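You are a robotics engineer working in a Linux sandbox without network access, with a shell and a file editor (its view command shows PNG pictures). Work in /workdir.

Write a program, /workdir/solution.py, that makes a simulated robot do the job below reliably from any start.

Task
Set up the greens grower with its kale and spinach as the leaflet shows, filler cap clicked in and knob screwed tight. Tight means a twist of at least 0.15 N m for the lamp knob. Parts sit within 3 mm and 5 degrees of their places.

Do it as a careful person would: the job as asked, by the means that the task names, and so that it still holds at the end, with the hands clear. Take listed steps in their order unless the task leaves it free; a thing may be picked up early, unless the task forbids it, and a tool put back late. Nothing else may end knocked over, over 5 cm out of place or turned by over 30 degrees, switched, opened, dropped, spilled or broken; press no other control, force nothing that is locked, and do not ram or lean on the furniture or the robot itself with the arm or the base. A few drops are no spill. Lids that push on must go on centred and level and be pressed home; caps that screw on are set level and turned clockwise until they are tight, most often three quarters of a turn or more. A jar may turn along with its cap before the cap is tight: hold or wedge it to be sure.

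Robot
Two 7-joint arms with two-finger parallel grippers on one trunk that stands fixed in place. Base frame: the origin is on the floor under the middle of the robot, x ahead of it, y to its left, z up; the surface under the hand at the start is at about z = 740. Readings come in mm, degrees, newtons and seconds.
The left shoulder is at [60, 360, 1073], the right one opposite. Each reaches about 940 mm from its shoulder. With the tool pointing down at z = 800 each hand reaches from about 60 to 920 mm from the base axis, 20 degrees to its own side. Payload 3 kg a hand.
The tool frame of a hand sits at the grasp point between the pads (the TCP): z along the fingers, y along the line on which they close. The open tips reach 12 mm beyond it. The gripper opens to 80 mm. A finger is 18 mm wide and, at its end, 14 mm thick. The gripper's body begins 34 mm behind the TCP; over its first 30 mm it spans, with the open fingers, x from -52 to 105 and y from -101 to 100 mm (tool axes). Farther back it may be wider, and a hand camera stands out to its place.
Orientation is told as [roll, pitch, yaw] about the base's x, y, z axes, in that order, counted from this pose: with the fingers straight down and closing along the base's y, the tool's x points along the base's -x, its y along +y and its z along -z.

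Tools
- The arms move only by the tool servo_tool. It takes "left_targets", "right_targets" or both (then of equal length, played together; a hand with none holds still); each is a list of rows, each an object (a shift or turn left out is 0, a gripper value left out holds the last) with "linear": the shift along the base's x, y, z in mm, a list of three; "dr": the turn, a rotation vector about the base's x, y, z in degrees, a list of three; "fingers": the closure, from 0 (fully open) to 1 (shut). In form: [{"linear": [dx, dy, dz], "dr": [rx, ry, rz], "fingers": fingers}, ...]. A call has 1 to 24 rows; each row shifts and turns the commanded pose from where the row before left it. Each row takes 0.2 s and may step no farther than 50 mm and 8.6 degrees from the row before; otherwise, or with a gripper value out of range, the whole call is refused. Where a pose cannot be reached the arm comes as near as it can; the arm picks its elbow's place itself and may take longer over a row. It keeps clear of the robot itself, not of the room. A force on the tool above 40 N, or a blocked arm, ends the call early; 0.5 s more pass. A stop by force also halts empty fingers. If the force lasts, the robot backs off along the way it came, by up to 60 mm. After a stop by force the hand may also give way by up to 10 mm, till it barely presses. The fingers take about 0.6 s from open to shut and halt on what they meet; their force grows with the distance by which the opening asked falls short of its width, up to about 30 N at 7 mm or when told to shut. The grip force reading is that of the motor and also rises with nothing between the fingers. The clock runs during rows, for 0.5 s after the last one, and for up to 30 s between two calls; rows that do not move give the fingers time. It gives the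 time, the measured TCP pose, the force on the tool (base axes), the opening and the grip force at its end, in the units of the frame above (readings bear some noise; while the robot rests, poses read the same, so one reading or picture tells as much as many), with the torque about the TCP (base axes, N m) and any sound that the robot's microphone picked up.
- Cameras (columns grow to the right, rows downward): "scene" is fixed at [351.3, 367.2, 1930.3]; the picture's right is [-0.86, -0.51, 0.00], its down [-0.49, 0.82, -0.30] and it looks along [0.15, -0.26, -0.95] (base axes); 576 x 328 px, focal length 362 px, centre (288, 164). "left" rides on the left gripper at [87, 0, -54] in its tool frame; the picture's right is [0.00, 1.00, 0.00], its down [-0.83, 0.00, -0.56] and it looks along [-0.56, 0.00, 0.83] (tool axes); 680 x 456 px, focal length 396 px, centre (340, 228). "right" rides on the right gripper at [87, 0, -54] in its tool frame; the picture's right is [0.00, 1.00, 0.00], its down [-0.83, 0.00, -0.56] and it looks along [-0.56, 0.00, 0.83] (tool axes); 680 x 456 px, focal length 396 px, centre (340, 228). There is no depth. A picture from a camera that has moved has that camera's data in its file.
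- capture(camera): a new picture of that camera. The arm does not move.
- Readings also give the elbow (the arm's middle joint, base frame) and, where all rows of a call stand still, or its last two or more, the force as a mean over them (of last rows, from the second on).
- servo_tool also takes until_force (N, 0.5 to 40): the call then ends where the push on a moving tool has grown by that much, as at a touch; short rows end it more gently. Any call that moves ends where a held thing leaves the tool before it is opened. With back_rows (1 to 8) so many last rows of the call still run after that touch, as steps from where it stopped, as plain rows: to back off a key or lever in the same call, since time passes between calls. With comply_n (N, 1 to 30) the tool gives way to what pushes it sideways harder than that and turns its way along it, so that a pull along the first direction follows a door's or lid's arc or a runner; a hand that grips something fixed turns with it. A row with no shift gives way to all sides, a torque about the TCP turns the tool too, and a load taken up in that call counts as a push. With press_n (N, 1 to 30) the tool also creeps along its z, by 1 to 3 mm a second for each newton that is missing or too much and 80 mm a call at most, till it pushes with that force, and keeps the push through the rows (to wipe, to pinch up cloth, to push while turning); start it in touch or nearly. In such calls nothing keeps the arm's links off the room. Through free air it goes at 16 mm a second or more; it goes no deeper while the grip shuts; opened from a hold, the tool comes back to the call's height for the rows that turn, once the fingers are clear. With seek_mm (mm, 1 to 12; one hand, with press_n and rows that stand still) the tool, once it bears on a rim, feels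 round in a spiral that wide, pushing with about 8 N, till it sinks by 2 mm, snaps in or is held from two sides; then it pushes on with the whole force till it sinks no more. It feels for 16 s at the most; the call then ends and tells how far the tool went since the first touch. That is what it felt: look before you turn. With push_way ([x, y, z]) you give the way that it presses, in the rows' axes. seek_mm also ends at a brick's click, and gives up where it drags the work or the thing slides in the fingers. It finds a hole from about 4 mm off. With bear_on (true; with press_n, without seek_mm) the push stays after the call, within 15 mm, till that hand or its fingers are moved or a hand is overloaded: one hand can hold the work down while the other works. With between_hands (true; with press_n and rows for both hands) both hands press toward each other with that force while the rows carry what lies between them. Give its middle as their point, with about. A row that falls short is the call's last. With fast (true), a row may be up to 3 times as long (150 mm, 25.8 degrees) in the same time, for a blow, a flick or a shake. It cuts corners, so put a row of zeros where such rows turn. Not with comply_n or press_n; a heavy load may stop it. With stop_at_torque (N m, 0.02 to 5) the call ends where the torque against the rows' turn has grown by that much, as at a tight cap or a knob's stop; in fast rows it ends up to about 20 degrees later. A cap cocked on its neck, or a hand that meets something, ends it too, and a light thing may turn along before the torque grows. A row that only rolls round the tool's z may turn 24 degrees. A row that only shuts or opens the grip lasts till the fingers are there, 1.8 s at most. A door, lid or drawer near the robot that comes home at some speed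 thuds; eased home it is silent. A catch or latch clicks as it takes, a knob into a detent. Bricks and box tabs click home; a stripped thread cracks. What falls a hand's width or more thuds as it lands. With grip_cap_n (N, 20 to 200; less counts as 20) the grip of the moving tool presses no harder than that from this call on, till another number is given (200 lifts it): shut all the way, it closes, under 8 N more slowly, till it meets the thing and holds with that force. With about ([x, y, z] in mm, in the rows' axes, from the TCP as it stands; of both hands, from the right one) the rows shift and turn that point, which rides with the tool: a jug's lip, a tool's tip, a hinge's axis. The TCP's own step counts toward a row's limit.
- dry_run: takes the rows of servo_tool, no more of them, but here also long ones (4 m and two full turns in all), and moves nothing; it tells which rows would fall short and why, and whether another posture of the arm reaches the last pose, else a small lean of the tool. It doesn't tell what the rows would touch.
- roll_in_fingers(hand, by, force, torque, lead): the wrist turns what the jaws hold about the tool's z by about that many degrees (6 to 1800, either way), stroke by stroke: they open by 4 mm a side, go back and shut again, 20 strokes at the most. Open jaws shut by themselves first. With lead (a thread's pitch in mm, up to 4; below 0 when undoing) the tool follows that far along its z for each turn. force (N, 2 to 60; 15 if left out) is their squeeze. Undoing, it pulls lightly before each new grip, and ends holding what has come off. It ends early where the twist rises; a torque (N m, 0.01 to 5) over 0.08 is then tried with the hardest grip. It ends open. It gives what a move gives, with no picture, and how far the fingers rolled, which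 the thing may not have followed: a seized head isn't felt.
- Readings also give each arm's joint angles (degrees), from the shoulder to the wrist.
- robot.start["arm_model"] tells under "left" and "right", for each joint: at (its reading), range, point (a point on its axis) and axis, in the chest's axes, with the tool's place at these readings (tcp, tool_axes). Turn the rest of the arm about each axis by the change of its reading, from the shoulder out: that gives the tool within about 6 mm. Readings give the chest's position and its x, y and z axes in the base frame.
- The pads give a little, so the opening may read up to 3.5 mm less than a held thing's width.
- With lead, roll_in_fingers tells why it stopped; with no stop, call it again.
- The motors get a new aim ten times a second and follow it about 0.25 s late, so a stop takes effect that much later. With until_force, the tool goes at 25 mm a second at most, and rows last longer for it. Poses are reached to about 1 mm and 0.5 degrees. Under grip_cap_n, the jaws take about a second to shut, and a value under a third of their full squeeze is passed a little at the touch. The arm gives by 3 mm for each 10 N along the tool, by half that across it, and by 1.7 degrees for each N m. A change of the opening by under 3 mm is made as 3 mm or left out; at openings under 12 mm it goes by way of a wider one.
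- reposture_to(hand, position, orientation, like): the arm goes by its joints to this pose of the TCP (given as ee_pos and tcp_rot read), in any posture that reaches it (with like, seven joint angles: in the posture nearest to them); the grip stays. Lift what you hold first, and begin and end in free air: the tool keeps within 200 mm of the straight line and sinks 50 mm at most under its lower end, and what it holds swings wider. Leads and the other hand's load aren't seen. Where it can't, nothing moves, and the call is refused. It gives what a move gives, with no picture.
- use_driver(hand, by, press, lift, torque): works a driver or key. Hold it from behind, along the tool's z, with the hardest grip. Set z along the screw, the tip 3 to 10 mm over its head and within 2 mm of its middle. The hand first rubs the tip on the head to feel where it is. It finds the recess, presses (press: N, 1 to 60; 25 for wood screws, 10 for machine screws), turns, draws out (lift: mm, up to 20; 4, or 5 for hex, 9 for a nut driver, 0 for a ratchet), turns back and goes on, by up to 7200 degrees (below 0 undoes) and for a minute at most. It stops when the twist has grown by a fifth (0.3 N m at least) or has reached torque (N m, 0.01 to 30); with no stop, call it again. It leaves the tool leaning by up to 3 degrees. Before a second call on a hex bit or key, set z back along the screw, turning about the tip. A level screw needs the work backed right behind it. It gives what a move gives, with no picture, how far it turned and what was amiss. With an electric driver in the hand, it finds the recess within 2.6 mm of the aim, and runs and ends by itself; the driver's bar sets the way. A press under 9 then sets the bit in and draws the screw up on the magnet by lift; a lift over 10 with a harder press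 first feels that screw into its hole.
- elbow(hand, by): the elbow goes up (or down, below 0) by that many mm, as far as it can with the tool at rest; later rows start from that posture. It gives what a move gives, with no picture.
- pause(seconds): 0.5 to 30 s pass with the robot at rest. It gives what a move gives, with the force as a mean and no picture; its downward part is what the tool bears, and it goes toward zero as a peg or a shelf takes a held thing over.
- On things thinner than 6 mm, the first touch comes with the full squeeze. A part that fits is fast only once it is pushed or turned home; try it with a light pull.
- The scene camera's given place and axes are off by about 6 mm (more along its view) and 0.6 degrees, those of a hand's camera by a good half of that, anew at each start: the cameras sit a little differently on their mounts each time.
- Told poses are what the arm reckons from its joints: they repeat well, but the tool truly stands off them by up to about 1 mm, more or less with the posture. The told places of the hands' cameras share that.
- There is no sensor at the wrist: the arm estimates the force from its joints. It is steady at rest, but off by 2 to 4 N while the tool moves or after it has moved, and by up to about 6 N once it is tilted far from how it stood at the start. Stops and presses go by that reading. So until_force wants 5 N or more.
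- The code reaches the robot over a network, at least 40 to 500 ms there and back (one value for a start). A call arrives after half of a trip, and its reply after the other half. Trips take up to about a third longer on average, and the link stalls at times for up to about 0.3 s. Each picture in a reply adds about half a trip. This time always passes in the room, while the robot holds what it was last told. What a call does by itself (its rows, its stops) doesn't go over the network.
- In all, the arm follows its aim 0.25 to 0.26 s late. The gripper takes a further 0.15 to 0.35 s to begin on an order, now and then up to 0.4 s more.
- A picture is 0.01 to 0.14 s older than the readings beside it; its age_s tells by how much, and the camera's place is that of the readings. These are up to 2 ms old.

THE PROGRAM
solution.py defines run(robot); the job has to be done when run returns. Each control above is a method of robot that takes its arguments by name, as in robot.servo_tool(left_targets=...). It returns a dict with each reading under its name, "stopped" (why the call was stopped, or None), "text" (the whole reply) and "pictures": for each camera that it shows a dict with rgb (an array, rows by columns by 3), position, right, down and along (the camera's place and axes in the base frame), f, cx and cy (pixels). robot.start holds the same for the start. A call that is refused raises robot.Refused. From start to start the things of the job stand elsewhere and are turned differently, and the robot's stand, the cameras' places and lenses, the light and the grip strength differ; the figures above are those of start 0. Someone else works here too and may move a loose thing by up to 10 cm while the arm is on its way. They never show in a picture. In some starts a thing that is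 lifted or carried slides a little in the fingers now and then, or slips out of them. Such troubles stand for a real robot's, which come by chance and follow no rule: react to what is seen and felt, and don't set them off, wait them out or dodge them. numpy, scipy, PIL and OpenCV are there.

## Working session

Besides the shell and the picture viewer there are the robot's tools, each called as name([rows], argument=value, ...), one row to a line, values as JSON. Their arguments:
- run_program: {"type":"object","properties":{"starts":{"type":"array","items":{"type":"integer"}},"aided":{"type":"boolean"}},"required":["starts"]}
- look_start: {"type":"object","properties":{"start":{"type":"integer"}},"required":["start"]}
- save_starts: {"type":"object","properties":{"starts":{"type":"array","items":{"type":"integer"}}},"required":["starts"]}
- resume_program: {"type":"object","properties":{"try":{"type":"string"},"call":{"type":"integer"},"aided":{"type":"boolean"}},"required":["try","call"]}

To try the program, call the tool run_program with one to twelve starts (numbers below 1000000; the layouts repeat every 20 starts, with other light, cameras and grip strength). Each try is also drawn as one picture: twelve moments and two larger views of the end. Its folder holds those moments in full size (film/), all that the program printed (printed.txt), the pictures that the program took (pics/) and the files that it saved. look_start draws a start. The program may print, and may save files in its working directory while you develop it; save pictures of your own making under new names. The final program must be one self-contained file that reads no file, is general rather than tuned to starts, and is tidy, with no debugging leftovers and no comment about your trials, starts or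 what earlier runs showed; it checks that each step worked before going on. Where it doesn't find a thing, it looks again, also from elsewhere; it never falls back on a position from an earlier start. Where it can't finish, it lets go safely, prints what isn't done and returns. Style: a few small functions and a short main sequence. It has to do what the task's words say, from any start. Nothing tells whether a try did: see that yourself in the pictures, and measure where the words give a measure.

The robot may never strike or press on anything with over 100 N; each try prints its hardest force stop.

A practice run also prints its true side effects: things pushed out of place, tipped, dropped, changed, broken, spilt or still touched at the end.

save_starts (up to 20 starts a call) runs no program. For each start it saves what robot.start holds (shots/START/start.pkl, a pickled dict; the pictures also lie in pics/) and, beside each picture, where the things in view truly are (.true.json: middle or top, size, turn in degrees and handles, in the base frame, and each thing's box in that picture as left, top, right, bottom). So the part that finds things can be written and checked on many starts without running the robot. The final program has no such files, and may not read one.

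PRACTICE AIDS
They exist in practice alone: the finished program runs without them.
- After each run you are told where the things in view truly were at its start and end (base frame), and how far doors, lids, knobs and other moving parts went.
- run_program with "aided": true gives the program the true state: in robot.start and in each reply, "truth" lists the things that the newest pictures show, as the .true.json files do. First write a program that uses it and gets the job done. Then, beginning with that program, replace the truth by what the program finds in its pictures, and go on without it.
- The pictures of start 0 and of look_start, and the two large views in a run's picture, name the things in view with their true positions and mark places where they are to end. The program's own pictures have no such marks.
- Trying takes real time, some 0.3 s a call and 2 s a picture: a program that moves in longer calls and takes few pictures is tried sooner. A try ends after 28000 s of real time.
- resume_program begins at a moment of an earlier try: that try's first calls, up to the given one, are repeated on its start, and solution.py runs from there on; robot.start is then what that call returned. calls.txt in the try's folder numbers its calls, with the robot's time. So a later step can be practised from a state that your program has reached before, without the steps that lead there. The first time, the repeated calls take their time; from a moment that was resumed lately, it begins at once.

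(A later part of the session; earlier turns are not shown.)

```bash
cd /workdir; cat src/6_survey.py
```

```text
# ---------------------------------------------------------------- looking over the table

KIT = {"left": Counter({DECK: 1, POST: 1, LAMP: 1}),
       "right": Counter({PUMP: 1, BASKET: 4, PLUG: 4, DOME: 4, GAUGE: 1, CAP: 1, KNOB: 1})}
ZONE = {"left": ((280, -220), (940, 760), 0), "right": ((240, -620), (980, 320), 0)}
WHOLE_TABLE = ((170, -620), (980, 800), 0)
LEDGES = (14, 62, 76, 92, 114, 201, 216)     # heights at which a part may come to lie on the grower
# Rounds of sights: the point looked at, the camera's distance, and the tool's yaw and pitch.
SIGHTS = {
    "left": [[(640, 400, 450, 0, 10), (640, 100, 440, 0, 15), (400, 120, 420, 0, 22),
              (640, 200, 440, -90, 8), (640, 350, 440, 80, 8)],
             [(600, 560, 400, 20, 10), (560, 450, 400, -70, 10), (700, 520, 380, 70, 15), (520, 250, 420, 0, 0),
              (380, 450, 420, 100, 10), (380, 400, 420, -120, 10)]],
    "right": [[(500, -210, 430, 0, 15), (720, -210, 400, 0, 22), (600, -100, 430, -90, 8),
               (600, -290, 430, 90, 8), (740, -240, 380, -60, 0), (740, -200, 380, 60, 0)],
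              [(560, 20, 400, 30, 10), (700, -440, 380, -20, 10), (480, -400, 400, 60, 5),
               (760, -20, 380, 0, 0), (400, -100, 400, -60, 5), (450, 150, 400, 40, 10),
               (340, -200, 420, 120, 10)]]}


def view_from(hand, goal):
    """A list with the view from that tool pose; it is empty if the arm doesn't get there."""
    try:
        hand.travel(goal)
    except Mishap:
        return []
    if hand.gap < 70:
        hand.open(80)
    return [hand.look()]


def views_of(hand, sights):
    goals = [hand.eyeing([x, y, TABLE + 30], *rest) for x, y, *rest in sights]
    return [view for goal, cost in zip(goals, hand.postures(goals)[1]) if cost < np.inf
            for view in view_from(hand, goal)]


def views_around(hand, point, count=3, distance=290, pitch=0, hindrance=lambda goal: 0):
    """So many views of the point from different sides, as far as they are within reach."""
    yaws, views = np.arange(0, 360, 15), []
    goals = [hand.eyeing(point, distance, yaw, pitch) for yaw in yaws]
    cost = hand.postures(goals)[1] + [hindrance(goal) for goal in goals]
    while len(views) < count and cost.min() < np.inf:
        best = cost.argmin()
        taken = view_from(hand, goals[best])
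        cost[np.cos(np.radians(yaws - yaws[best])) > (0.3 if taken else 0.9)] = np.inf
        views += taken
    return views


def watch(hand, point):
    """Two views by the other hand's camera of what this hand holds over the point."""
    body = [(hand.pose, solid) for solid in HAND_BODY + fingers(hand.gap)]
    arm = np.linspace(hand.pose[:3, 3], apply(hand.pose, [0, 0, -400]), 5)

    def hindrance(goal):
        room = length(arm - apply(goal, [0, 0, -120])).min()
        if room < 170 or hidden(point, apply(goal, LENS), body, 10)[0]:
            return np.inf
        return 5 * max(0, 330 - room) + length(goal[:3, 3] - hand.other.shoulder) / 10

    views = views_around(hand.other, point, 2, 400, -8, hindrance)
    for view in views:
        view.screens += body
    hand.other.park()
    return views


def borne_out(thing, views, others):
    """Whether the views agree that the thing is where it is thought to be."""
    showing = [view for view in views if view.shows(thing.middle)]
    if len(showing) < 2:
        return True
    seen, others = Thing(thing.shape, thing.pose), [t for t in others if t is not thing]
    fit([seen], showing, (1.5, 1.5, 0.5, 0.5, 0.5, 2), others, reaches=(5, 3, 2))
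    return merit(seen, showing, others) > 0.25


def inspect(hand, thing):
    """Looks from close by for a thing that may lie any way up, and adds it to the scene if it is there."""
    scene = hand.scene

    def hindrance(goal):
        return 200 * hidden(thing.middle, apply(goal, LENS), bodies_of(scene.things))[0]

    views = views_around(hand, thing.middle, pitch=8, hindrance=hindrance)
    if len(views) < 3:
        views += views_around(hand.other, thing.middle, pitch=8, hindrance=hindrance)
    zones = [zone_around(thing.middle, 20 + thing.shape.size / 2, max(0, thing.bottom - MAT))]
    found = find_fallen(scene, {thing.shape: 1}, views, zones, (3, 5 if thing.shape.size > 150 else 20), 0.36)
    scene.loose += found
    note("inspect", brief(thing), [brief(t, views) for t in found])


def missing(hand):
    return KIT[hand.side] - Counter(t.shape for t in hand.scene.things)


def take_stock(hand, views, rounds_done):
    """Looks for this hand's missing parts, wherever they may have fallen, in more and more views."""
    scene = hand.scene
    rounds = [(eye, sights) for eye in (hand, hand.other) for sights in SIGHTS[eye.side]]
    ledges = [zone_around(scene.base.middle, 170, rise) for rise in LEDGES
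              if TABLE + rise < max(t.top for t in scene.grower) + 5]
    for eye, sights in [(hand, [])] + rounds[rounds_done:]:
        if not missing(hand):
            return
        views = views + (views_of(eye, sights) if sights else [])
        scene.chart(views)
        wanted = {shape: count + 1 for shape, count in missing(hand).items()}
        found = find_fallen(scene, wanted, views, [scene.on_table(WHOLE_TABLE)] + ledges, (6, 3), 0.3)
        note("stock", [brief(t, views) for t in found])
        for thing in found:
            if thing.shape in missing(hand):
                inspect(hand, thing)


def add_parts(hand, views):
    """Adds those of this hand's parts that the views show laid out."""
    scene = hand.scene
    scene.chart(views)
    for least in (0.5, 0.35):
        found = find(missing(hand), views, scene.on_table(ZONE[hand.side]), scene.things, least)
        note("parts", [brief(t, views) for t in found])
        scene.loose += found
    scene.chart(views)


def calibrate(things, views):
    """Corrects the camera by the tank on the table and the deck on its mat."""
    for thing in things:
        thing.pose = levelled(thing.pose, TABLE if thing.shape is TANK else MAT + 12)
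    fit(things, views, (8, 8, 0.1, 0.1, 0.1, 5), things, reaches=(14, 10, 8, 6, 4, 3, 2, 2), calibrate=True)


def survey_left(hand):
    """Finds the tank and the large parts, and corrects the left camera by them."""
    scene, views = hand.scene, []
    for sights in SIGHTS["left"]:
        views += views_of(hand, sights)
        for _ in range(2):
            found = find({TANK: 1, DECK: 1}, views, ZONE["left"])
            calibrate(found, views)
        if len(found) == 2:
            break
    else:
        raise Mishap("the tank and the deck are not both in sight")
    tank, deck = sorted(found, key=lambda t: t.shape is DECK)
    views += views_around(hand, tank.middle)
    calibrate(found, views)
    scene.grower, scene.loose = [tank], [deck]
    add_parts(hand, views)
    note("left mount", hand.mount.round(2), tank.pose[:3, 3].round(1), round(heading(tank.pose[:3, 0])), tank.support)
    return views


def survey_right(hand):
    """Corrects the right camera by the tank, and finds the small parts."""
    scene = hand.scene
    views = views_around(hand, scene.base.middle) + views_of(hand, SIGHTS["right"][0])
    calibrate([scene.base], views)
    if scene.base.support < 0.6:
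        hand.mount[:] = 0
        calibrate([scene.base], find_grower(hand) + views)
    add_parts(hand, views)
    note("right mount", hand.mount.round(2), scene.base.pose[:3, 3].round(1), scene.base.support)
    return views


def see_grower(scene, views, doubt, load=None):
    """Measures the grower where it is thought to be; False if the views show that it isn't there."""
    base = scene.base
    seen = Thing(base.shape, levelled(base.pose, TABLE if base.shape is TANK else TABLE + 75))
    others = [t for t in scene.things if t.shape is not TANK and t is not base] + ([load] if load else [])
    fit([seen], views, (doubt, doubt, 0.5, 0.1, 0.1, doubt / 2), others, reaches=(12, 8, 5, 3, 2))
    if seen.support > 0.5:
        scene.shift_grower(seen.pose @ inv(base.pose))
    return seen.support > 0.5 or seen.edges < 25


def see_fitted(scene, thing, views, load=None):
    """Measures a part of the grower within the play that it has there; tells whether it is there."""
    play = {POST: (1, 1, 0.4, 0.6, 0.6, 0.1), LAMP: (2, 2, 0.6, 1, 1, 2)}
    seen = Thing(thing.shape, thing.pose)
    others = [t for t in scene.things if t is not thing] + ([load] if load else [])
    fit([seen], views, play.get(thing.shape, (1, 1, 0.4, 0.05, 0.05, 0.5)), others, reaches=(10, 7, 5, 3, 2))
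    if seen.support > 0.5:
        thing.pose = seen.pose
    return seen.support > 0.5


def find_grower(hand):
    """Looks at the grower from two sides, and searches for it if it has been moved; returns the views."""
    scene, base = hand.scene, hand.scene.base
    views = views_around(hand, base.middle, 2, 300)
    for distance, pitch in ((420, 10), (460, 0)):
        if see_grower(scene, views, 4):
            break
        views += views_around(hand, base.middle, 3, distance, pitch)
        for found in find({base.shape: 1}, views, zone_around(base.middle, 240, base.bottom - TABLE)):
            if found.support > 0.5:
                scene.shift_grower(levelled(found.pose, base.pose[2, 3]) @ inv(base.pose))
    return views
```

```bash
cd /workdir; cat src/7_handling.py
```

```text
# ---------------------------------------------------------------- taking and putting down

@dataclass
class Grip:
    top: tuple            # where the tool's centre goes when it comes from above, in the part's frame
    side: float = None    # the height on its axis at which it is taken when it lies
    yaws: tuple = (0,)    # 0 closes along the part's y
    force: float = 200
    stands: tuple = (0, 14, 27)     # leans from which it rights itself when let go


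GRIPS = {
    TANK: Grip((0, -58, 58)), DECK: Grip((0, -34, 14), yaws=(0, 180)), LAMP: Grip((0, 0, 25.5), yaws=(0, 180)),
    PUMP: Grip((0, 0, 35), 22, yaws=(90,)), POST: Grip((0, 0, 152), 128), BASKET: Grip((0, 0, 56), 42, stands=(0,)),
    PLUG: Grip((0, 0, 49), 41, force=20, stands=(0,)), DOME: Grip((0, 0, 16), 20, force=20),
    GAUGE: Grip((0, 0, 70), 64), CAP: Grip((0, 0, 21.5), 17), KNOB: Grip((0, 0, 17), 14)}
SLACK = 10     # how much wider than a part the fingers open


@dataclass
class Plan:
    cost: float = np.inf
    thing: Thing = None
    start: np.ndarray = None     # the thing's pose, turned to suit the grasp
    grasp: np.ndarray = None     # the tool in the thing's frame
    goal: np.ndarray = None      # the thing's pose at the end
    short: float = 0             # how far above the goal the fingers have to let go
    rough: bool = False          # whether the thing may turn as the fingers shut


def alike(shape, T, round_turns=36):
    """The poses that look the same as T."""
    return [T @ pose(yaw=a) for a in np.arange(0, 360, 360 / (shape.turns or round_turns))]


def width_at(shape, grasp):
    """How wide the shape is between the fingers."""
    x, y, z = apply(inv(grasp), shape.skin).T
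    return 2 * abs(y[(abs(x) < 8) & (abs(y) < 40) & (abs(z) < 10)]).max(initial=0)


def underside(thing):
    """The heading, in the thing's own frame, of the side on which it lies."""
    under = heading(-thing.pose[2, :3])
    return round(under / 90) * 90 if thing.shape.turns else under


def grasps_from_above(thing):
    grip = GRIPS[thing.shape]
    return [(shifted(pose(*grip.top, yaw=yaw, pitch=lean), UP * rise) @ DOWN, 3 * abs(lean))
            for lean, rise in ((0, 0), (14, 1.5), (-14, 1.5), (26, 2.5), (-26, 2.5)) for yaw in grip.yaws]


def grasps_from_the_side(thing):
    """Grasps with the fingers closing level across a thing that doesn't stand upright."""
    shape, slope = thing.shape, tilt(thing.pose)
    side = pose(z=GRIPS[shape].side if slope < 125 else shape.middle[2], yaw=underside(thing))
    return [(shifted(side @ pose(pitch=-lean), thing.pose[2, :3] * rise) @ pose(yaw=yaw) @ DOWN,
             abs(lean - slope / 2) + 4 * rise)
            for lean in slope - np.array([54, 45, 34, 24, 12, 0, -20])
            for rise in (2.5, 5, 7.5, 10, 12.5) for yaw in (0, 180)]


def rough_grasps(thing):
    """Grasps from every side, which squeeze the thing square but serve to carry it clear."""
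    middle = apply(thing.pose, thing.shape.solids[0].middle)
    for yaw, lean in itertools.product(range(0, 360, 15), ((0, 0), (0, 25), (0, -25), (15, 0), (-15, 0))):
        tool = pose(*middle, *lean, yaw) @ DOWN
        width = width_at(thing.shape, inv(thing.pose) @ tool)
        for rise in (3, 8, 14, 21):
            grasp = inv(thing.pose) @ shifted(tool, UP * rise)
            held = width_at(thing.shape, grasp)
            if held < 60 and (thing.shape.turns or held > 0.97 * width):
                yield grasp, 3 * held + 2 * rise + length(lean)


def ways_to_hold(thing, rough):
    """The thing's like poses, and grasps in its frame with how awkward they are, the best first."""
    shape, starts = thing.shape, alike(thing.shape, thing.pose)
    if rough:
        starts, grasps = [thing.pose], rough_grasps(thing)
    elif thing.lying and GRIPS[shape].side:
        starts, grasps = [T for T in starts if length(T[2] - thing.pose[2]) < 0.15], grasps_from_the_side(thing)
    else:
        grasps = grasps_from_above(thing)
    grasps = [(grasp, awkward) for grasp, awkward in grasps
              if shape.distance(apply(grasp, HAND_SKIN)).min() > 4 and width_at(shape, grasp) > 9]
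    return starts, sorted(grasps, key=lambda pair: pair[1])


def plan(hand, thing, goals, shorts=(0,), level=False, rough=False):
    """The handiest way to take the thing to one of the goals; with level, only with the tool along its axis."""
    best = Plan()
    starts, grasps = ways_to_hold(thing, rough)
    for grasp, awkward in grasps:
        if awkward >= best.cost or level and grasp[2, 2] > -0.99:
            break
        gap = width_at(thing.shape, grasp) + SLACK
        take = awkward + hand.costs([T @ grasp for T in starts], gap, [thing])
        for short in shorts:
            if take.min() + short < best.cost:
                put = short + hand.costs([shifted(T, UP * short) @ grasp for T in goals], gap, [thing],
                                         Thing(thing.shape, inv(grasp)))
                if take.min() + put.min() < best.cost:
                    best = Plan(take.min() + put.min(), thing, starts[take.argmin()], grasp,
                                goals[put.argmin()], short, rough)
    return best


def see_part(hand, thing):
    """Measures a loose thing from close by; one that isn't there is struck off."""
    view, wobble = hand.look(), 0.2 if tilt(thing.pose) < 3 else 2
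    fit([thing], [view], (4, 4, 0.6, wobble, wobble, 4), hand.scene.things, reaches=(12, 8, 5, 3, 2))
    if thing.support < 0.45 or merit(thing, [view], hand.scene.things) < 0.2:
        if thing.shape is not TANK:
            hand.scene.strike_off(thing)
        raise Mishap(f"the {thing.shape.name} is not where it was")
    before, thing.pose = thing.pose, right_way_round(thing, [view])
    if thing.pose is not before:
        raise Mishap(f"the {thing.shape.name} lies another way round")
    if thing.shape is PLUG:
        before, thing.greenness = thing.greenness, greenness(thing, [view]) + thing.greenness / 4
        if before * thing.greenness < 0:
            raise Mishap("the plug is of the other kind")


def release(hand, rise=40):
    hand.open(hand.width + SLACK)
    hand.lift(rise, step=15)


def seize(hand, thing, grasp, rough=False):
    """Comes down on the thing, looking at it on the way, and shuts the fingers on it."""
    over = shifted(thing.pose @ grasp, UP * 60)
    hand.travel(over)
    hand.width = width_at(thing.shape, grasp)
    hand.open(hand.width + SLACK)
    hand.go(over)
    see_part(hand, thing)
    goal = thing.pose @ grasp
    hand.go(shifted(goal, UP * 30))
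    if hand.move(goal, step=6, until_force=8):
        if hand.pose[2, 3] > goal[2, 3] + 4:
            raise Mishap(f"the fingers touched something above the {thing.shape.name}")
        hand.lift(2)
    hand.shut(GRIPS[thing.shape].force)
    if not (8 if rough else max(hand.width - 5, 1.5)) < hand.gap < hand.width + 2.5:
        release(hand)
        raise Mishap(f"the fingers missed the {thing.shape.name}")
    hand.width = hand.gap


def pick(hand, way):
    thing = way.thing
    thing.pose = way.start
    seize(hand, thing, way.grasp, way.rough)
    held = inv(hand.pose) @ thing.pose
    held[1, 3] -= apply(held, way.grasp[:3, 3])[1]
    hand.scene.strike_off(thing)
    hand.load, hand.source = Thing(thing.shape, held, greenness=thing.greenness), thing.pose
    hand.lift(30, step=12)


def see_load(hand, views):
    """Measures how the load sits in the fingers, in which it may have slid or turned."""
    shape, tool, best = hand.load.shape, hand.pose, (0.35, hand.pose @ hand.load.pose)
    droop = 2 if shape in (DECK, LAMP) else 0.5
    slips = [(slid, 0) for slid in (0, 3, 7, 11, 15)] + list(itertools.product((0, 6, 12), (-8, 8, -18, 18)))
    for slid, turned in slips:
        load = Thing(shape, shifted(tool @ pose(pitch=turned) @ hand.load.pose, -UP * slid))
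        deep = 2.5 if slid or turned else 0.3 * len(views) ** 2
        doubt = (2.5, 1, deep, droop, 5, 1) if turned else (1.5, 1, deep, droop, 0.5 * len(views), 0.7)
        fit([load], views, doubt, hand.scene.grower, reaches=(12, 8, 5, 3.5), axes=tool[:3, :3])
        rating = load.support - 0.1 * bool(slid or turned) - 0.1 * bool(turned)
        if rating > best[0]:
            best = rating, load.pose
            if slid or turned: note("SLID?", shape.name, slid, turned, round(rating, 2))
        if best[0] > 0.8:
            break
    hand.load.pose = inv(tool) @ best[1]
    return Thing(shape, best[1])


def tool_for(hand, goal):
    """The tool pose that puts the load at the goal."""
    return goal @ inv(hand.load.pose)


def put_down(hand, goal):
    hand.travel(tool_for(hand, goal))
    if tilt(hand.load.pose) > 150:
        see_load(hand, [hand.look()])
    hand.go(shifted(tool_for(hand, goal), UP * 25))
    hand.move(shifted(tool_for(hand, goal), -UP), step=4, until_force=5)
    thing = Thing(hand.load.shape, goal, greenness=hand.load.greenness)
    hand.scene.loose.append(thing)
    release(hand)
    return thing


def free_spots(hand, thing, owner):
    """Roomy spots on the table that both this hand and the thing's owner reach."""
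    room = np.minimum(room_in(hand.scene.bare([thing])), thing.shape.size / 2 + 90)
    handy = room - abs(length(MAP - owner.shoulder[:2]) - 560) / 5 - length(MAP - thing.middle[:2]) / 50
    handy[(room < thing.shape.size / 2 + 15) | (abs(length(MAP - hand.shoulder[:2]) - 570) > 190)] = -np.inf
    for _ in range(3):
        if handy.max() > -np.inf:
            spot = MAP[np.unravel_index(handy.argmax(), handy.shape)]
            handy[length(MAP - spot) < 100] = -np.inf
            yield spot


def set_aside(hand, thing, owner, lean, rough):
    """Lays the thing, at that lean, where its owner takes it easily; tells whether it could."""
    rest = resting(thing.shape, lean, underside(thing), TABLE)
    for spot in free_spots(hand, thing, owner):
        yaws = heading(owner.shoulder[:2] - spot) + (np.arange(-60, 61, 20) if lean > 45 else np.arange(0, 360, 20))
        way = plan(hand, thing, [pose(*spot, yaw=yaw) @ rest for yaw in yaws], (0, 3), rough=rough)
        if way.cost < np.inf:
            note("aside", hand.side, thing.shape.name, round(tilt(thing.pose)), "to", round(lean), rough, spot)
            pick(hand, way)
            laid = put_down(hand, shifted(way.goal, UP * way.short))
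            hand.scene.strike_off(laid)
            inspect(owner, laid)
            return True
    return False


def tidy_up(thing, owner):
    """Stands the thing up on a free spot, or else lays it there; tells whether either hand could."""
    if thing.shape in (GAUGE, POST):
        leans = [max(thing.shape.leans)]
    elif tilt(thing.pose) > 125:
        leans = [90, 105]
    else:
        leans = GRIPS[thing.shape].stands + (90,) * int(thing.lying)
    ways = [(lean, False) for lean in leans] + [(tilt(thing.pose) * thing.lying, True)]
    return any(set_aside(hand, thing, owner, *way) for hand in (owner, owner.other) for way in ways)


def make_way(hand, thing):
    """Puts the thing, or else a neighbour that hems it in, somewhere better."""
    near = [t for t in hand.scene.loose if length(t.middle - thing.middle) < 60 + t.shape.size / 2]
    near.sort(key=lambda t: length(t.middle - thing.middle))
    if not any(tidy_up(t, hand if t.shape in KIT[hand.side] else hand.other) for t in near):
        hand.scene.strike_off(thing)
        raise Mishap(f"there is no way to take the {thing.shape.name}")
```

```bash
cd /workdir; cat src/8_job.py; cat dev.py
```

```text
# ---------------------------------------------------------------- bringing the tank within reach

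def strain(scene, hands, poses):
    """How hard it is for the arms to reach the seats at each of the tank's poses."""
    seats = [(*xy, 0) for xy in (*BASKET_HOLES, GAUGE_HOLE, FILLER_HOLE, PUMP_FRAME, SOCKET)]
    seats = np.array([apply(T, seats)[:, :2] for T in poses])
    left, right = (length(seats - hand.shoulder[:2]) for hand in hands)
    excess = [right.max(1) - 770, right[:, -1] - 745, left[:, -2:].max(1) - 745,
              400 - np.minimum(left[:, -2:].min(1), right.min(1)), 120 - room_in(~scene.leaflet)[cells(seats)].min(1)]
    return [1, 2, 2, 2, 2] @ np.maximum(excess, 0)


def better_spots(scene, hands):
    """The poses to which the tank can slide to be easier to work on, best first."""
    tank = scene.fitted(TANK)
    bare, outline = scene.bare(scene.grower), TANK.skin[TANK.skin[:, 2] < 1][::3]
    room = room_in(bare) - room_in(~bare)

    def slid(x, y, turn):
        return shifted(pose(yaw=turn) @ shifted(tank.pose, -tank.middle), tank.middle + [x, y, 0])

    moves = grid_in((-320, -260, -40), (60, 160, 40), 10)
    gain = (strain(scene, hands, [tank.pose]) - strain(scene, hands, [slid(*move) for move in moves])
            - 15 - length(moves * [1, 1, 3]) / 15)
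    for move in moves[np.argsort(-gain)[:(gain > 0).sum()]]:
        gaps = [room[cells(apply(slid(*move * part), outline))].min() for part in np.linspace(0, 1, 9)]
        if min(gaps) >= min(gaps[0], 10) - 2 and gaps[-1] > 8:
            yield slid(*move)


def slide_tank(hand):
    """Slides the tank by a wall or by its socket to where the arms work better; tells whether it did."""
    scene, tank = hand.scene, hand.scene.fitted(TANK)
    holds = [(0, -58, 58, 0), (-40, 58, 58, 0), (40, 58, 58, 0), (-128, 0, 58, 90), (128, 0, 58, 90)]
    grasps = [pose(x, y, z, yaw=yaw + flip) @ pose(**lean) @ DOWN
              for x, y, z, yaw in (holds if scene.base is tank else [(*SOCKET, 54, 90)])
              for flip in (0, 180) for lean in ({}, {"pitch": 18}, {"pitch": -18})]
    for goal in itertools.islice(better_spots(scene, (hand, hand.other)), 20):
        way, gap = (inv(tank.pose) @ goal)[:3, 3], width_at(TANK, grasps[0]) + SLACK
        cost = (hand.costs([tank.pose @ grasp for grasp in grasps], gap, [tank])
                + hand.costs([goal @ grasp for grasp in grasps], gap, scene.grower))
        cost += [abs(np.cross(grasp[:3, 3], way)[2]) / length(way) + 2 * (180 - tilt(grasp)) for grasp in grasps]
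        if cost.min() < np.inf:
            grasp = grasps[cost.argmin()]
            note("slide", way.round(), turn_between(tank.pose, goal).round(), grasp[:3, 3])
            seize(hand, tank, grasp)
            hand.move(goal @ grasp, step=10)
            scene.shift_grower(levelled(hand.aim @ inv(grasp), TABLE) @ inv(tank.pose))
            release(hand)
            return True
    return False


def bring_near(hand):
    """Slides the tank, if need be, till both arms reach all its seats."""
    for _ in range(4):
        try:
            if not slide_tank(hand):
                return
        except Mishap as mishap:
            note("MISHAP", mishap)
        hand.scene.chart(find_grower(hand))


# ---------------------------------------------------------------- fitting the parts

@dataclass(eq=False)
class Seat:
    shape: Shape
    on: Shape                # the part that takes it
    place: np.ndarray        # its pose in that part's frame
    depth: float             # how far it goes in
    shorts: tuple = (0,)     # from how far above its place it may slide in by itself
    leaves: int = 0          # 1 for spinach, -1 for kale
    grips: float = 0         # how far above its place its snap or thread begins
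    sags: float = 0          # by how many mm and degrees it may sag in its seat

    @property
    def name(self):
        return ("", "spinach ", "kale ")[self.leaves] + self.shape.name

    def pose_in(self, scene):
        return levelled(scene.fitted(self.on).pose @ self.place)


STEPS = [
    Seat(PUMP, TANK, pose(*PUMP_FRAME, 7), 8),
    Seat(DECK, TANK, pose(z=75), 8),
    *(Seat(BASKET, DECK, pose(*xy, -40), 40, (0, 12, 20)) for xy in BASKET_HOLES),
    *(Seat(PLUG, DECK, pose(*xy, -36), 48, (14, 20, 27), int(np.sign(xy[0]))) for xy in BASKET_HOLES),
    *(Seat(DOME, DECK, pose(*xy, 3), 10) for xy in BASKET_HOLES),
    Seat(GAUGE, DECK, pose(*GAUGE_HOLE, -56), 56, (0, 12)),
    Seat(CAP, DECK, pose(*FILLER_HOLE, -7.3), 7.3, grips=3),
    Seat(POST, TANK, pose(*SOCKET, 20), 42),
    Seat(LAMP, POST, pose(z=170), 35, sags=3),
    Seat(KNOB, LAMP, pose(z=24), 11, grips=9)]


def choose(hand, seat):
    """The best plan for one of the loose parts that fit the seat, and those parts."""
    scene = hand.scene
    parts = [t for t in scene.loose if t.shape is seat.shape and t.greenness * seat.leaves >= 0]
    if not parts:
        raise Mishap(f"no {seat.name} is in sight")
    goals = alike(seat.shape, seat.pose_in(scene), 18)
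    plans = [plan(hand, part, goals, seat.shorts, seat.shape is KNOB) for part in parts]
    note("plan", seat.name, [round(min(p.cost, 9999)) for p in plans])
    return min(plans, key=lambda p: p.cost), parts


def feel_home(hand, seat, home, short, seek):
    """Lowers the load into its seat, with seek feeling round for the hole; tells whether it is in."""
    def left_over():
        return hand.pose[2, 3] - home[2, 3] - short - seat.grips

    hand.go(shifted(home, UP * (seat.depth + 4)), step=10)
    touched = hand.move(shifted(home, UP * (short or -5)), step=4 if seat.depth > 20 else 2, until_force=6)
    note("depth", seat.name, (hand.pose[:3, 3] - home[:3, 3]).round(2))
    if seek and left_over() > 2 and seat.shape is not PLUG:
        hand.press(8, seek_mm=4)
        note("depth after seek", seat.name, (hand.pose[:3, 3] - home[:3, 3]).round(2))
    return bool(touched or short) and left_over() < 2


def click_in(hand):
    for force in (26, 30):
        if not re.search("snap|click", hand.heard):
            hand.press(force, 2)
    if not re.search("snap|click", hand.heard):
        raise Mishap("the filler cap did not click in")


def screw_tight(hand, home):
    hand.load = None
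    for _ in range(5):
        stopped = hand.call(hand.robot.roll_in_fingers, hand=hand.side, by=1200, force=25, torque=0.22, lead=1.25)
        hand.aim = hand.pose
        note("screw", (hand.pose[:3, 3] - home[:3, 3]).round(2))
        if stopped and "torque" in stopped:
            return
    raise Mishap("the knob does not get tight")


def observe(hand, seat, helped):
    """Measures the load and its seat; helped, by the other hand's camera as well."""
    scene, host = hand.scene, hand.scene.fitted(seat.on)
    views = [hand.look()] if tilt(hand.load.pose) > 150 else []
    if helped or not views:
        views += watch(hand, seat.pose_in(scene)[:3, 3] + UP * seat.depth)
    if not views:
        return
    load = see_load(hand, views)
    if seat.shape is DECK and not helped:
        return
    there = see_grower(scene, views, 3, load)
    if host is not scene.base:
        there = see_fitted(scene, host, views, load) or there and host.shape is TANK
    if not there:
        raise Mishap("the grower is not where it was")


def insert(hand, seat, way):
    """Sets the load into its seat and lets go."""
    scene = hand.scene
    turn = inv(seat.pose_in(scene)) @ way.goal

    def home():
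        return tool_for(hand, seat.pose_in(scene) @ turn)

    hand.travel(shifted(home(), UP * (seat.depth + 30)))
    if tilt(hand.load.pose) > 150:
        observe(hand, seat, helped=False)
    for attempt in range(3):
        hand.go(shifted(home(), UP * (seat.depth + 22)))
        observe(hand, seat, helped=attempt > 0)
        hand.heard, scene.highest = "", max(scene.top, Thing(seat.shape, way.goal).top)
        if feel_home(hand, seat, home(), way.short, seek=attempt > 0):
            break
        hand.lift(seat.depth + 8, step=10)
    else:
        raise Mishap(f"the {seat.name} does not go in")
    if seat.shape is CAP:
        click_in(hand)
    if seat.shape is KNOB:
        screw_tight(hand, home())
    release(hand, 50)


def seated(scene, seat, views):
    """Tells whether the views show a part in the seat, and if so adds it to the grower."""
    due = seat.pose_in(scene)
    part = Thing(seat.shape, due)
    if seat.shape is PLUG:
        face = grid_in((-7, -7, 50), (7, 7, 50), 2)
        shares = [colour_share(part, views, colour, face) for colour in ("soil", "leaf", "purple")]
        note("plant", np.round(shares, 2))
        good = sum(shares) > 0.4
    else:
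        fit([part], views, (2, 2, 2, 3, 3, 3), scene.things, reaches=(10, 7, 5, 3, 2))
        off, askew = length((part.pose - due)[:3, 3]), tilt(inv(due) @ part.pose)
        note("seated", seat.name, (part.pose - due)[:3, 3].round(1), round(askew, 1), round(part.support, 2), round(colour_share(part, views), 2))
        good = part.support > 0.5 and colour_share(part, views) > 0.2 and off < 3.5 + seat.sags and askew < 5 + seat.sags
    if good:
        scene.grower.append(Thing(seat.shape, part.pose if seat.sags else due, seat=seat))
    return good


def install(hand, seat):
    """Fits one part and looks that it sits right."""
    scene = hand.scene
    if seat.shape in (DECK, POST):
        see_fitted(scene, scene.fitted(TANK), find_grower(hand))
    for _ in range(5):
        way, parts = choose(hand, seat)
        if way.cost < np.inf:
            break
        make_way(hand, min(parts, key=lambda part: tilt(part.pose)))
    else:
        raise Mishap(f"there is no way to fit the {seat.name}")
    pick(hand, way)
    insert(hand, seat, way)
    if not (tilt(hand.aim) > 150 and seated(scene, seat, [hand.look()]) or seated(scene, seat, find_grower(hand))):
        raise Mishap(f"the {seat.name} is not seen in its place")


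def recover(hand, seat):
    """After a mishap: puts back what is held, and looks what is where now."""
    scene, spot = hand.scene, hand.pose[:3, 3] * [1, 1, 0] + UP * (TABLE + 30)
    for holder in (hand, hand.other):
        if holder.load:
            put_down(holder, holder.source)
    views = find_grower(hand) + views_around(hand, spot, 3, 340, 8)
    if seat.shape in missing(hand) and not seat.grips:
        seated(scene, seat, views)
    domes = [t for t in scene.grower if t.shape is DOME and not scene.fitted(LAMP)]
    for thing in scene.loose + domes:
        if not borne_out(thing, views, scene.things):
            note("struck", brief(thing))
            scene.strike_off(thing)
    take_stock(hand, views, 0)
    if not scene.fitted(POST):
        bring_near(hand if hand.side == "left" else hand.other)


def to_do(scene):
    return [seat for seat in STEPS if not any(thing.seat is seat for thing in scene.grower)]


def assemble(left, right):
    """Takes the leaflet's steps in their order, and tries again after a mishap."""
    setbacks, troubled = Counter(), False
    while to_do(left.scene):
        seat = to_do(left.scene)[0]
        try:
            (recover if troubled else install)(left if seat.shape in KIT["left"] else right, seat)
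            troubled = False
        except Mishap as mishap:
            note("MISHAP", mishap)
            setbacks[seat] += 1
            troubled = True
            if setbacks[seat] > 7:
                raise


def prepare(left, right):
    left_views = survey_left(left)
    bring_near(left)
    take_stock(right, survey_right(right), 1)
    take_stock(left, left_views, 1)


def withdraw(hand):
    """Lays down what the hand still holds and takes the hand away."""
    try:
        if hand.load:
            put_down(hand, hand.source)
        hand.park()
    except Mishap as mishap:
        print(f"The {hand.side} hand could not be withdrawn: {mishap}.")


def run(robot):
    scene = Scene()
    left, right = Hand(robot, "left", scene), Hand(robot, "right", scene)
    left.other, right.other = right, left
    try:
        prepare(left, right)
        assemble(left, right)
    except Mishap as mishap:
        print(f"Stopped, as {mishap}. Not fitted: {', '.join(seat.name for seat in to_do(scene))}.")
    withdraw(right)
    withdraw(left)


# ======== development hooks
import pickle as _pk, traceback as _tb, time as _time
_LOG=open('log.txt','w');_N=[0];_VIEWS=[];_T=[0];_PIC=[0]
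def note(*a): print('%.0f'%_T[0],*a,file=_LOG,flush=True)
def brief(t,views=None): return (t.shape.name[:3], *t.middle.round().astype(int).tolist(), round(tilt(t.pose)), round(float(merit(t, views) if views else t.support), 2), *([round(float(t.greenness), 2)] if t.shape is PLUG else []))
_DROP=0;_rng=np.random.default_rng()
class _Proxy:
    def __init__(s,r): s.r=r;s.start=r.start;s.Refused=r.Refused
    def __getattr__(s,n):
        def f(**k):
            _N[0]+=1
            try: rep=getattr(s.r,n)(**k)
            except s.r.Refused as e: _REF[0]+=1;note('   #%d REFUSED'%_N[0],n,e,*[np.round(k[a]).tolist() for a in('position','orientation','like') if a in k]);raise
            _T[0]=rep.get('time_s',_T[0])
            if n=='dry_run': return rep
            if n=='capture':
                _PIC[0]=rep['pictures'][k['camera']];note('   #%d capture'%_N[0],k['camera']);return rep
            h=k.get('hand') or k.get('camera') or ('left' if 'left_targets' in k else 'right')
            rows=k.get(h+'_targets');d={a:b for a,b in k.items() if a not in(h+'_targets','hand','like','position','orientation','push_way')}
            if rows: d['n']=len(rows);d['d']=np.sum([r.get('linear',[0,0,0]) for r in rows],0).round(1).tolist()
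            if rows and 'fingers' in rows[0]: d['f']=round(rows[0]['fingers'],2)
            extra=[l for l in rep['text'].split('\n') if l.strip() and not l.startswith(('left_','right_','time_s','chest','left joints','right joints'))]
            note('   #%d'%_N[0],n[:5],h[0],d,rep[h+'_ee_pos'],rep[h+'_tcp_rot'],'F',rep[h+'_wrist_force'],'g',rep[h+'_finger_gap'],rep[h+'_finger_force'],('STOP '+str(rep['stopped']).split('; the commanded')[0].replace('the force on the tool changed by as much as was asked','force').replace('stopped in ','')) if rep['stopped'] else '',' / '.join(l for l in extra if not l.startswith('stopped in'))[:500] if n!='capture' else '')
            return rep
        return f
_look=Hand.look
def _look2(self):
    v=_look(self);v.n=_N[0];v.side=self.side;v.gap=self.gap;v.tool=self.pose
    _VIEWS.append(dict(n=v.n,side=v.side,pic={k:x for k,x in _PIC[0].items() if k!='rgb'},tool=v.tool,gap=v.gap,mount=self.mount.copy(),fits=[]));return v
Hand.look=_look2
_fit=fit
def fit(things,views,doubt,others=(),*a,**k):
    before=[t.pose.copy() for t in things];_fit(things,views,doubt,others,*a,**k)
    if len(views)<=2 and _DEPTH[0]==0 and things:
        A=k.get('axes',np.eye(3))
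        for t,b in zip(things,before):
            note('  fit',t.shape.name,[v.n for v in views],'d',((t.middle-apply(b,t.shape.middle))@A).round(2),(turn_between(b,t.pose)@A).round(1),'sup %.2f'%t.support)
            for v in views:
                for r in _VIEWS:
                    if r['n']==v.n: r['fits'].append(dict(name=t.shape.name,before=b,after=t.pose.copy(),doubt=doubt,axes=A,others=[(o.shape.name,o.pose.copy()) for o in others if o is not t]))
_DEPTH=[0]
def _quiet(f):
    def g(*a,**k):
        _DEPTH[0]+=1
        try: return f(*a,**k)
        finally: _DEPTH[0]-=1
    return g
find,find_fallen,right_way_round,borne_out=map(_quiet,(find,find_fallen,right_way_round,borne_out))
_SH={s.name:s for s in (TANK,DECK,LAMP,POST,PUMP,BASKET,PLUG,DOME,GAUGE,CAP,KNOB)}
import io as _io,zlib as _z,base64 as _b
def _dump(h):
    def t(x): return x and (x.shape.name,x.pose,x.support,x.greenness,STEPS.index(x.seat) if x.seat else None)
    sc=h[0].scene
    return dict(loose=[t(x) for x in sc.loose],grower=[t(x) for x in sc.grower],maps={k:v for k,v in sc.__dict__.items() if k not in('loose','grower')},
        hands={x.side:{k:(v if k!='reply' else {a:b for a,b in v.items() if a!='pictures'}) for k,v in x.__dict__.items() if k not in('robot','scene','load','other')} for x in h})
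_install=install;_SAVED=set()
def install(hand,seat):
    k=STEPS.index(seat)
    if k>=_UPTO: raise KeyError('upto')
    if k not in _SAVED:
        _SAVED.add(k);d=_dump((hand,hand.other));d['k']=k;d['n']=_N[0]
        note('STEP',k,seat.name,'after call',_N[0]-_REF[0])
        open('state%02d.z'%k,'wb').write(_z.compress(_pk.dumps(d)))
    return _install(hand,seat)
_recover=recover
def recover(hand,seat):
    if not(hand.load or hand.other.load):
        d=_dump((hand,hand.other));d['k']=STEPS.index(seat);d['n']=_N[0];d['troubled']=1
        note('RECOVER',_N[0],'after call',_N[0]-_REF[0]);open('state%02d.z'%_N[0],'wb').write(_z.compress(_pk.dumps(d)))
    return _recover(hand,seat)
def _load(robot,d):
    _N[0]=d['n'];sc=Scene();sc.__dict__.update(d['maps'])
    sc.loose,sc.grower=([Thing(_SH[x[0]],*x[1:3],0,x[3],STEPS[x[4]] if len(x)>4 and x[4] is not None else None) for x in d[k]] for k in('loose','grower'));H=[]
    for t,s in zip(sc.grower[1:],STEPS): t.seat=t.seat or s
    for side in('left','right'):
        h=Hand.__new__(Hand);h.__dict__.update(d['hands'][side]);h.robot=robot;h.scene=sc;h.load=None;h.__dict__.setdefault('refused',[]);h.__dict__.setdefault('rigs',[]);h.__dict__.setdefault('woods',[]);h.pose=h.read_pose();H.append(h)
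    H[0].other,H[1].other=H[1],H[0];return H
def _resume(robot):
    d=_pk.loads(_z.decompress(_b.b64decode(_STATE)));H=_load(robot,d)
    try:
        if _EXP: _EXP(*H)
        if d.get('troubled'):
            s=STEPS[d['k']];recover(H[s.shape not in KIT['left']],s)
        assemble(*H)
    except Mishap as m: print('stopped',m)
    withdraw(H[1]);withdraw(H[0])
_swing=Hand.swing;_DROPPED=Counter()
def _swing2(self,goal):
    if self.load and _DROP and _rng.random()<_DROP/(1+3*_DROPPED[self.load.shape]):
        _DROPPED[self.load.shape]+=1;way=(goal-self.aim)[:3,3]*_rng.uniform(0,1);way[2]=0
        n=int(length(way)/45)+4;rows=[{'linear':(way/n).tolist()} for _ in range(n)];rows[-4]['fingers']=1-(self.width+7)/80
        note('INJECT',self.load.shape.name);self.servo(rows);self.servo([{'fingers':1.}]);self.aim=self.pose
    _swing(self,goal)
Hand.swing=_swing2
_EXP=None;_REF=[0]
_run=run;_STATE=None;_UPTO=99
def run(robot):
    try: (_resume if _STATE else _run)(_Proxy(robot))
    except Exception as e: note(_tb.format_exc());print('EXC',repr(e)[:150])
    finally:
        _pk.dump(_VIEWS,open('views.pkl','wb'))
```

```bash
cd /workdir; cat dv.py a2.py a4.py reg.py ed.py; ls runs/019_start66 | head -40; ls shots
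```

```text
import glob as _g,time
note=print
for _f in sorted(_g.glob('/workdir/src/[1-9]*.py')): exec(compile(open(_f).read(),_f,'exec'))
from util import *
def brief(t,views=None): return (t.shape.name[:3], *t.middle.round().astype(int).tolist(), round(tilt(t.pose)), round(float(merit(t, views) if views else t.support), 2))
DOWN=np.diag([-1.,1,-1,1])
def mkviews(s,cam,P=None,run=None,gap=80):
    run=run or rundir(s,6 if s<32 else 7)
    try: st=pickle.load(open(f'/workdir/runs/{run}/start.pkl','rb'))
    except: st=load(s)
    mount=np.zeros(6);woods=[]
    T=pose(*st[cam+'_ee_pos'],*st[cam+'_tcp_rot'])@DOWN
    rel=inv(View(st['pictures'][cam],mount,[],T,80).told)@T
    out=[]
    for p in P or survey(s,cam):
        out.append(View(p,mount,woods,camera_pose(p)@rel,gap))
    return out
NAMES={'grower tank':TANK,'water pump':PUMP,'planting deck':DECK,'net basket':BASKET,'kale plug':PLUG,'spinach plug':PLUG,'clear dome':DOME,'water gauge':GAUGE,'lamp hood':LAMP,'filler cap':CAP}
def draw(view,things,k=2,others=()):
    im=cv2.resize(view.rgb.astype(np.uint8),None,fx=k,fy=k,interpolation=cv2.INTER_CUBIC)
    for t in things:
        X,n,tn=visible_edges(t,view,others)
        if not len(X): continue
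        uv=view.project(X);d=edge_offsets(view,uv,n,tn,2)
        for u,e in zip(uv,d): cv2.circle(im,tuple(np.round(((u+.5)*k-.5)*4).astype(int)),4,(0,255,0) if abs(e)<1.2 else (255,0,0),-1,cv2.LINE_AA,2)
    return im
SHAPES={s.name:s for s in (TANK,DECK,LAMP,POST,PUMP,BASKET,PLUG,DOME,GAUGE,CAP,KNOB)}
def recs(run):
    run=glob.glob(f'/workdir/runs/{run}*')[0] if not run.startswith('/') else run
    R={r['n']:r for r in pickle.load(open(run+'/views.pkl','rb'))}
    files=[f for f in sorted(glob.glob(run+'/pics/*.png'),key=lambda f:int(os.path.basename(f).split('_')[0])) if not os.path.basename(f).startswith('000_') and 'scene' not in f]
    for r,f in zip(list(R.values())[::-1],files[::-1]): r['file']=f
    return R
_WOODS={}
def view_of(r,mount=None):
    p=dict(r['pic']);p['rgb']=np.array(Image.open(r['file']).convert('RGB'))
    v=View(p,r['mount'].copy() if mount is None else mount,_WOODS.setdefault((os.path.dirname(r['file']),r['side']),[]),r['tool'],r['gap']);v.n=r['n'];return v
def show(run,ns,k=1.5,cols=2,which='after',crop=None,name='a'):
    R=recs(run);ims=[]
    for n in ns:
        r=R[n];v=view_of(r)
        im=cv2.resize(v.rgb.astype(np.uint8),None,fx=k,fy=k,interpolation=cv2.INTER_CUBIC)
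        for f in r['fits']:
            t=Thing(SHAPES[f['name']],f[which]);X,nn,tn=visible_edges(t,v,[Thing(SHAPES[a],b) for a,b in f['others']])
            if not len(X): continue
            uv=v.project(X);d=edge_offsets(v,uv,nn,tn,2)
            for u,e in zip(uv,d): cv2.circle(im,tuple(np.round(((u+.5)*k-.5)*4).astype(int)),4,(0,255,0) if abs(e)<1.2 else (255,0,0),-1,cv2.LINE_AA,2)
        if crop: im=im[int(crop[1]*k):int(crop[3]*k),int(crop[0]*k):int(crop[2]*k)]
        ims.append(im)
    sheet(name,ims,cols,1,ns)
def measure(make,p0,poses,viewsets,doubt,pdoubt=1.,others=None,reaches=(5,3,2,2),W=30):
    """Fits shape parameters; poses[i] is seen in viewsets[i]."""
    p=np.array(p0,float);poses=[T.copy() for T in poses];n=len(poses);m=len(p)
    dd=np.r_[np.tile(doubt,n),np.broadcast_to(pdoubt,m)].astype(float);drift=np.zeros(len(dd))
    for reach in reaches:
        sh=make(*p);alt=[make(*(p+.05*np.eye(m)[j])) for j in range(m)];O=[];S=[]
        for i,(T,V) in enumerate(zip(poses,viewsets)):
            for v in V:
                oth=others[i] if others else ()
                t=Thing(sh,T);off,bt,bc=edge_equations(t,v,oth,reach)
                if not len(off): continue
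                X,N,_=visible_edges(t,v,oth);uv=v.project(X);rows=np.zeros((len(off),len(dd)));rows[:,6*i:6*i+6]=bt
                for j,a in enumerate(alt):
                    X2,N2,_=visible_edges(Thing(a,T),v,oth)
                    if not len(X2): continue
                    u2=v.project(X2);k=(length(uv[:,None]-u2[None])+20*length(N[:,None]-N2[None])).argmin(1)
                    g=((u2[k]-uv)*N).sum(1)/.05;g[(length(u2[k]-uv)>2)|(abs(g)>12)]=0;rows[:,6*n+j]=g
                O.append(off);S.append(rows)
        O=np.concatenate(O);S=np.vstack(S);good=~np.isnan(O);O=O[good];S=S[good];step=np.zeros(len(dd))
        for _ in range(6):
            Wt=.2*S.T/(1+((O-S@step)/(reach/3))**2);step=np.linalg.solve(Wt@S+np.diag(dd**-2),Wt@O-drift/dd**2)
        drift+=step;p+=step[6*n:]
        for i in range(n):
            c=Thing(sh,poses[i]).middle;poses[i]=shifted(motion(step[6*i:6*i+6])@shifted(poses[i],-c),c)
    print('params',p.round(2),'med res %.2f'%np.median(abs(O-S@step)),len(O));return p,poses
def state(run,k):
    import zlib
    d=pickle.loads(zlib.decompress(open(glob.glob(f'/workdir/runs/{run}*')[0]+'/state%02d.z'%k,'rb').read()));sc=Scene();sc.__dict__.update(d['maps'])
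    sc.loose,sc.grower=([Thing(SHAPES[x[0]],*x[1:3],0,x[3]) for x in d[q]] for q in('loose','grower'));H=[]
    for side in('left','right'):
        h=Hand.__new__(Hand);h.__dict__.update(d['hands'][side]);h.scene=sc;h.load=None;h.__dict__.setdefault('refused',[]);h.__dict__.setdefault('rigs',[]);h.__dict__.setdefault('woods',[]);h.pose=h.read_pose();H.append(h)
    H[0].other,H[1].other=H[1],H[0]
    return sc,*H
from dv import *
import sys
ims=[]
for a in sys.argv[1:]:
    r,k=a.split(':');sc,L,R=state(r,int(k))
    im=np.zeros((*MAP_CELLS,3),np.uint8);im[sc.wood]=(190,160,120);im[sc.mat]=(80,110,160);im[sc.leaflet]=255;im[heights(sc.things)>0]=(255,0,0)
    ims.append(cv2.resize(im[::-1,::-1],None,fx=.55,fy=.55,interpolation=cv2.INTER_AREA))
sheet('a',ims,2,1,sys.argv[1:])
from dv import *
import dv,time,sys
dv.note=lambda *a:0
def insp(run,k,ns,sh,mid,rise=0):
    R=recs(run);sc,L,Rt=state(run,k);mid=np.array(mid,float);sc.loose=[t for t in sc.loose if length(t.middle[:2]-mid)>25]
    V=[view_of(R[n]) for n in ns];t0=time.time()
    F=find_fallen(sc,{sh:1},V,[zone_around(mid,20+sh.size/2,rise)],(3,20),.1)
    print(run,ns,[(brief(t),t.pose[:3,2].round(1).tolist(),round(merit(t,[v.without([x for x in sc.things if x.shape.colour==sh.colour]) for v in V],sc.things),2),round(t.greenness,2)) for t in F],round(time.time()-t0),flush=True)
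if sys.argv[1]=='a':
  for ns in ((57,59,61),(87,89,91)): insp('016_start64',91,ns,PUMP,(650,-8))
  insp('016_start65',264,(278,280,282),PLUG,(700,-39));insp('016_start65',264,(294,296,298),PLUG,(647,18),90);insp('016_start65',264,(316,318,320),PLUG,(702,11),15)
  insp('016_start63',268,(282,284,286),PLUG,(602,87),85);insp('016_start63',268,(298,300,302),PLUG,(659,-278))
  for sh,ns,mid in ((CAP,(377,379,381),(333,25)),(CAP,(355,357,359),(339,13)),(KNOB,(306,308,310),(346,122)),(KNOB,(328,330,332),(346,132))): insp('014_start44',404,ns,sh,mid)
else:
 for run,k in (('016_start65',264),('016_start63',268)):
  R=recs(run);sc,L,Rt=state(run,k);ns=[n for n in R if n>k]
  for V in (ns[:5],ns[:5]+ns[8:14]):
    V=[view_of(R[n]) for n in V];t0=time.time()
    F=find_fallen(sc,{PLUG:2},V,[sc.on_table(WHOLE_TABLE)]+[zone_around(sc.base.middle,170,r) for r in LEDGES[:5]],(6,3),.2);print([(brief(t),round(merit(t,V,sc.things),2),round(t.greenness,2)) for t in F],time.time()-t0)
from dv import *
import dv,sys,types
dv.note=lambda *a:0
for s in map(int,sys.argv[1:]):
    t0=time.time();sc=Scene();V=mkviews(s,'left')
    for _ in range(2): f=find({TANK:1,DECK:1},V,ZONE['left']);calibrate(f,V)
    if len(f)<2: print(s,'NO TANK');continue
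    tank,deck=sorted(f,key=lambda t:t.shape is DECK);sc.grower,sc.loose=[tank],[deck]
    L=types.SimpleNamespace(side='left',scene=sc);R=types.SimpleNamespace(side='right',scene=sc)
    add_parts(L,V);W=mkviews(s,'right');calibrate([tank],W);add_parts(R,W)
    bad=[]
    for t in truth(s-20):
        sh=NAMES.get(t['name'])
        if sh in(None,TANK,DECK): continue
        m=np.array(t['centre']);d=min([length((x.middle-m)[:2]) for x in sc.things if x.shape is sh]+[99])
        if d>9: bad.append((t['name'],m.round().tolist(),round(d)))
    ms=sorted((round(merit(t,V if t.shape in KIT['left'] else W,sc.things),2),t.shape.name[:3]) for t in sc.loose)
    blue=max((v.colour('blue')[v.colour('mat')>.9]>.5).mean() for v in V if (v.colour('mat')>.9).any())
    print(s,round(time.time()-t0),'tank',round(tank.support,2),'miss',[x.name for x in missing(L)+missing(R)],bad,[(float(a),b) for a,b in ms[:3]],round(blue,3),flush=True)
def sub(path,*pairs):
    path='/workdir/src/'+path if '/' not in path else path
    s=open(path).read()
    for a,b in pairs:
        if isinstance(a,tuple):
            i=s.index(a[0]);j=s.index(a[1],i) if a[1] else len(s);s=s[:i]+b+s[j:]
        else:
            assert s.count(a)==1,(path,a,s.count(a));s=s.replace(a,b)
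    open(path,'w').write(s)
calls.txt
film
film.png
log.txt
pics
printed.txt
solution.py
state00.z
state01.z
state02.z
state03.z
state04.z
state05.z
state06.z
state07.z
state08.z
state09.z
state10.z
state1007.z
state1023.z
state1039.z
state1055.z
state1071.z
state11.z
state12.z
state13.z
state14.z
state15.z
state16.z
state17.z
state18.z
state251.z
state586.z
state864.z
state969.z
state985.z
views.pkl
0
1
10
11
12
13
14
15
16
17
18
19
2
3
4
5
6
7
8
9
```

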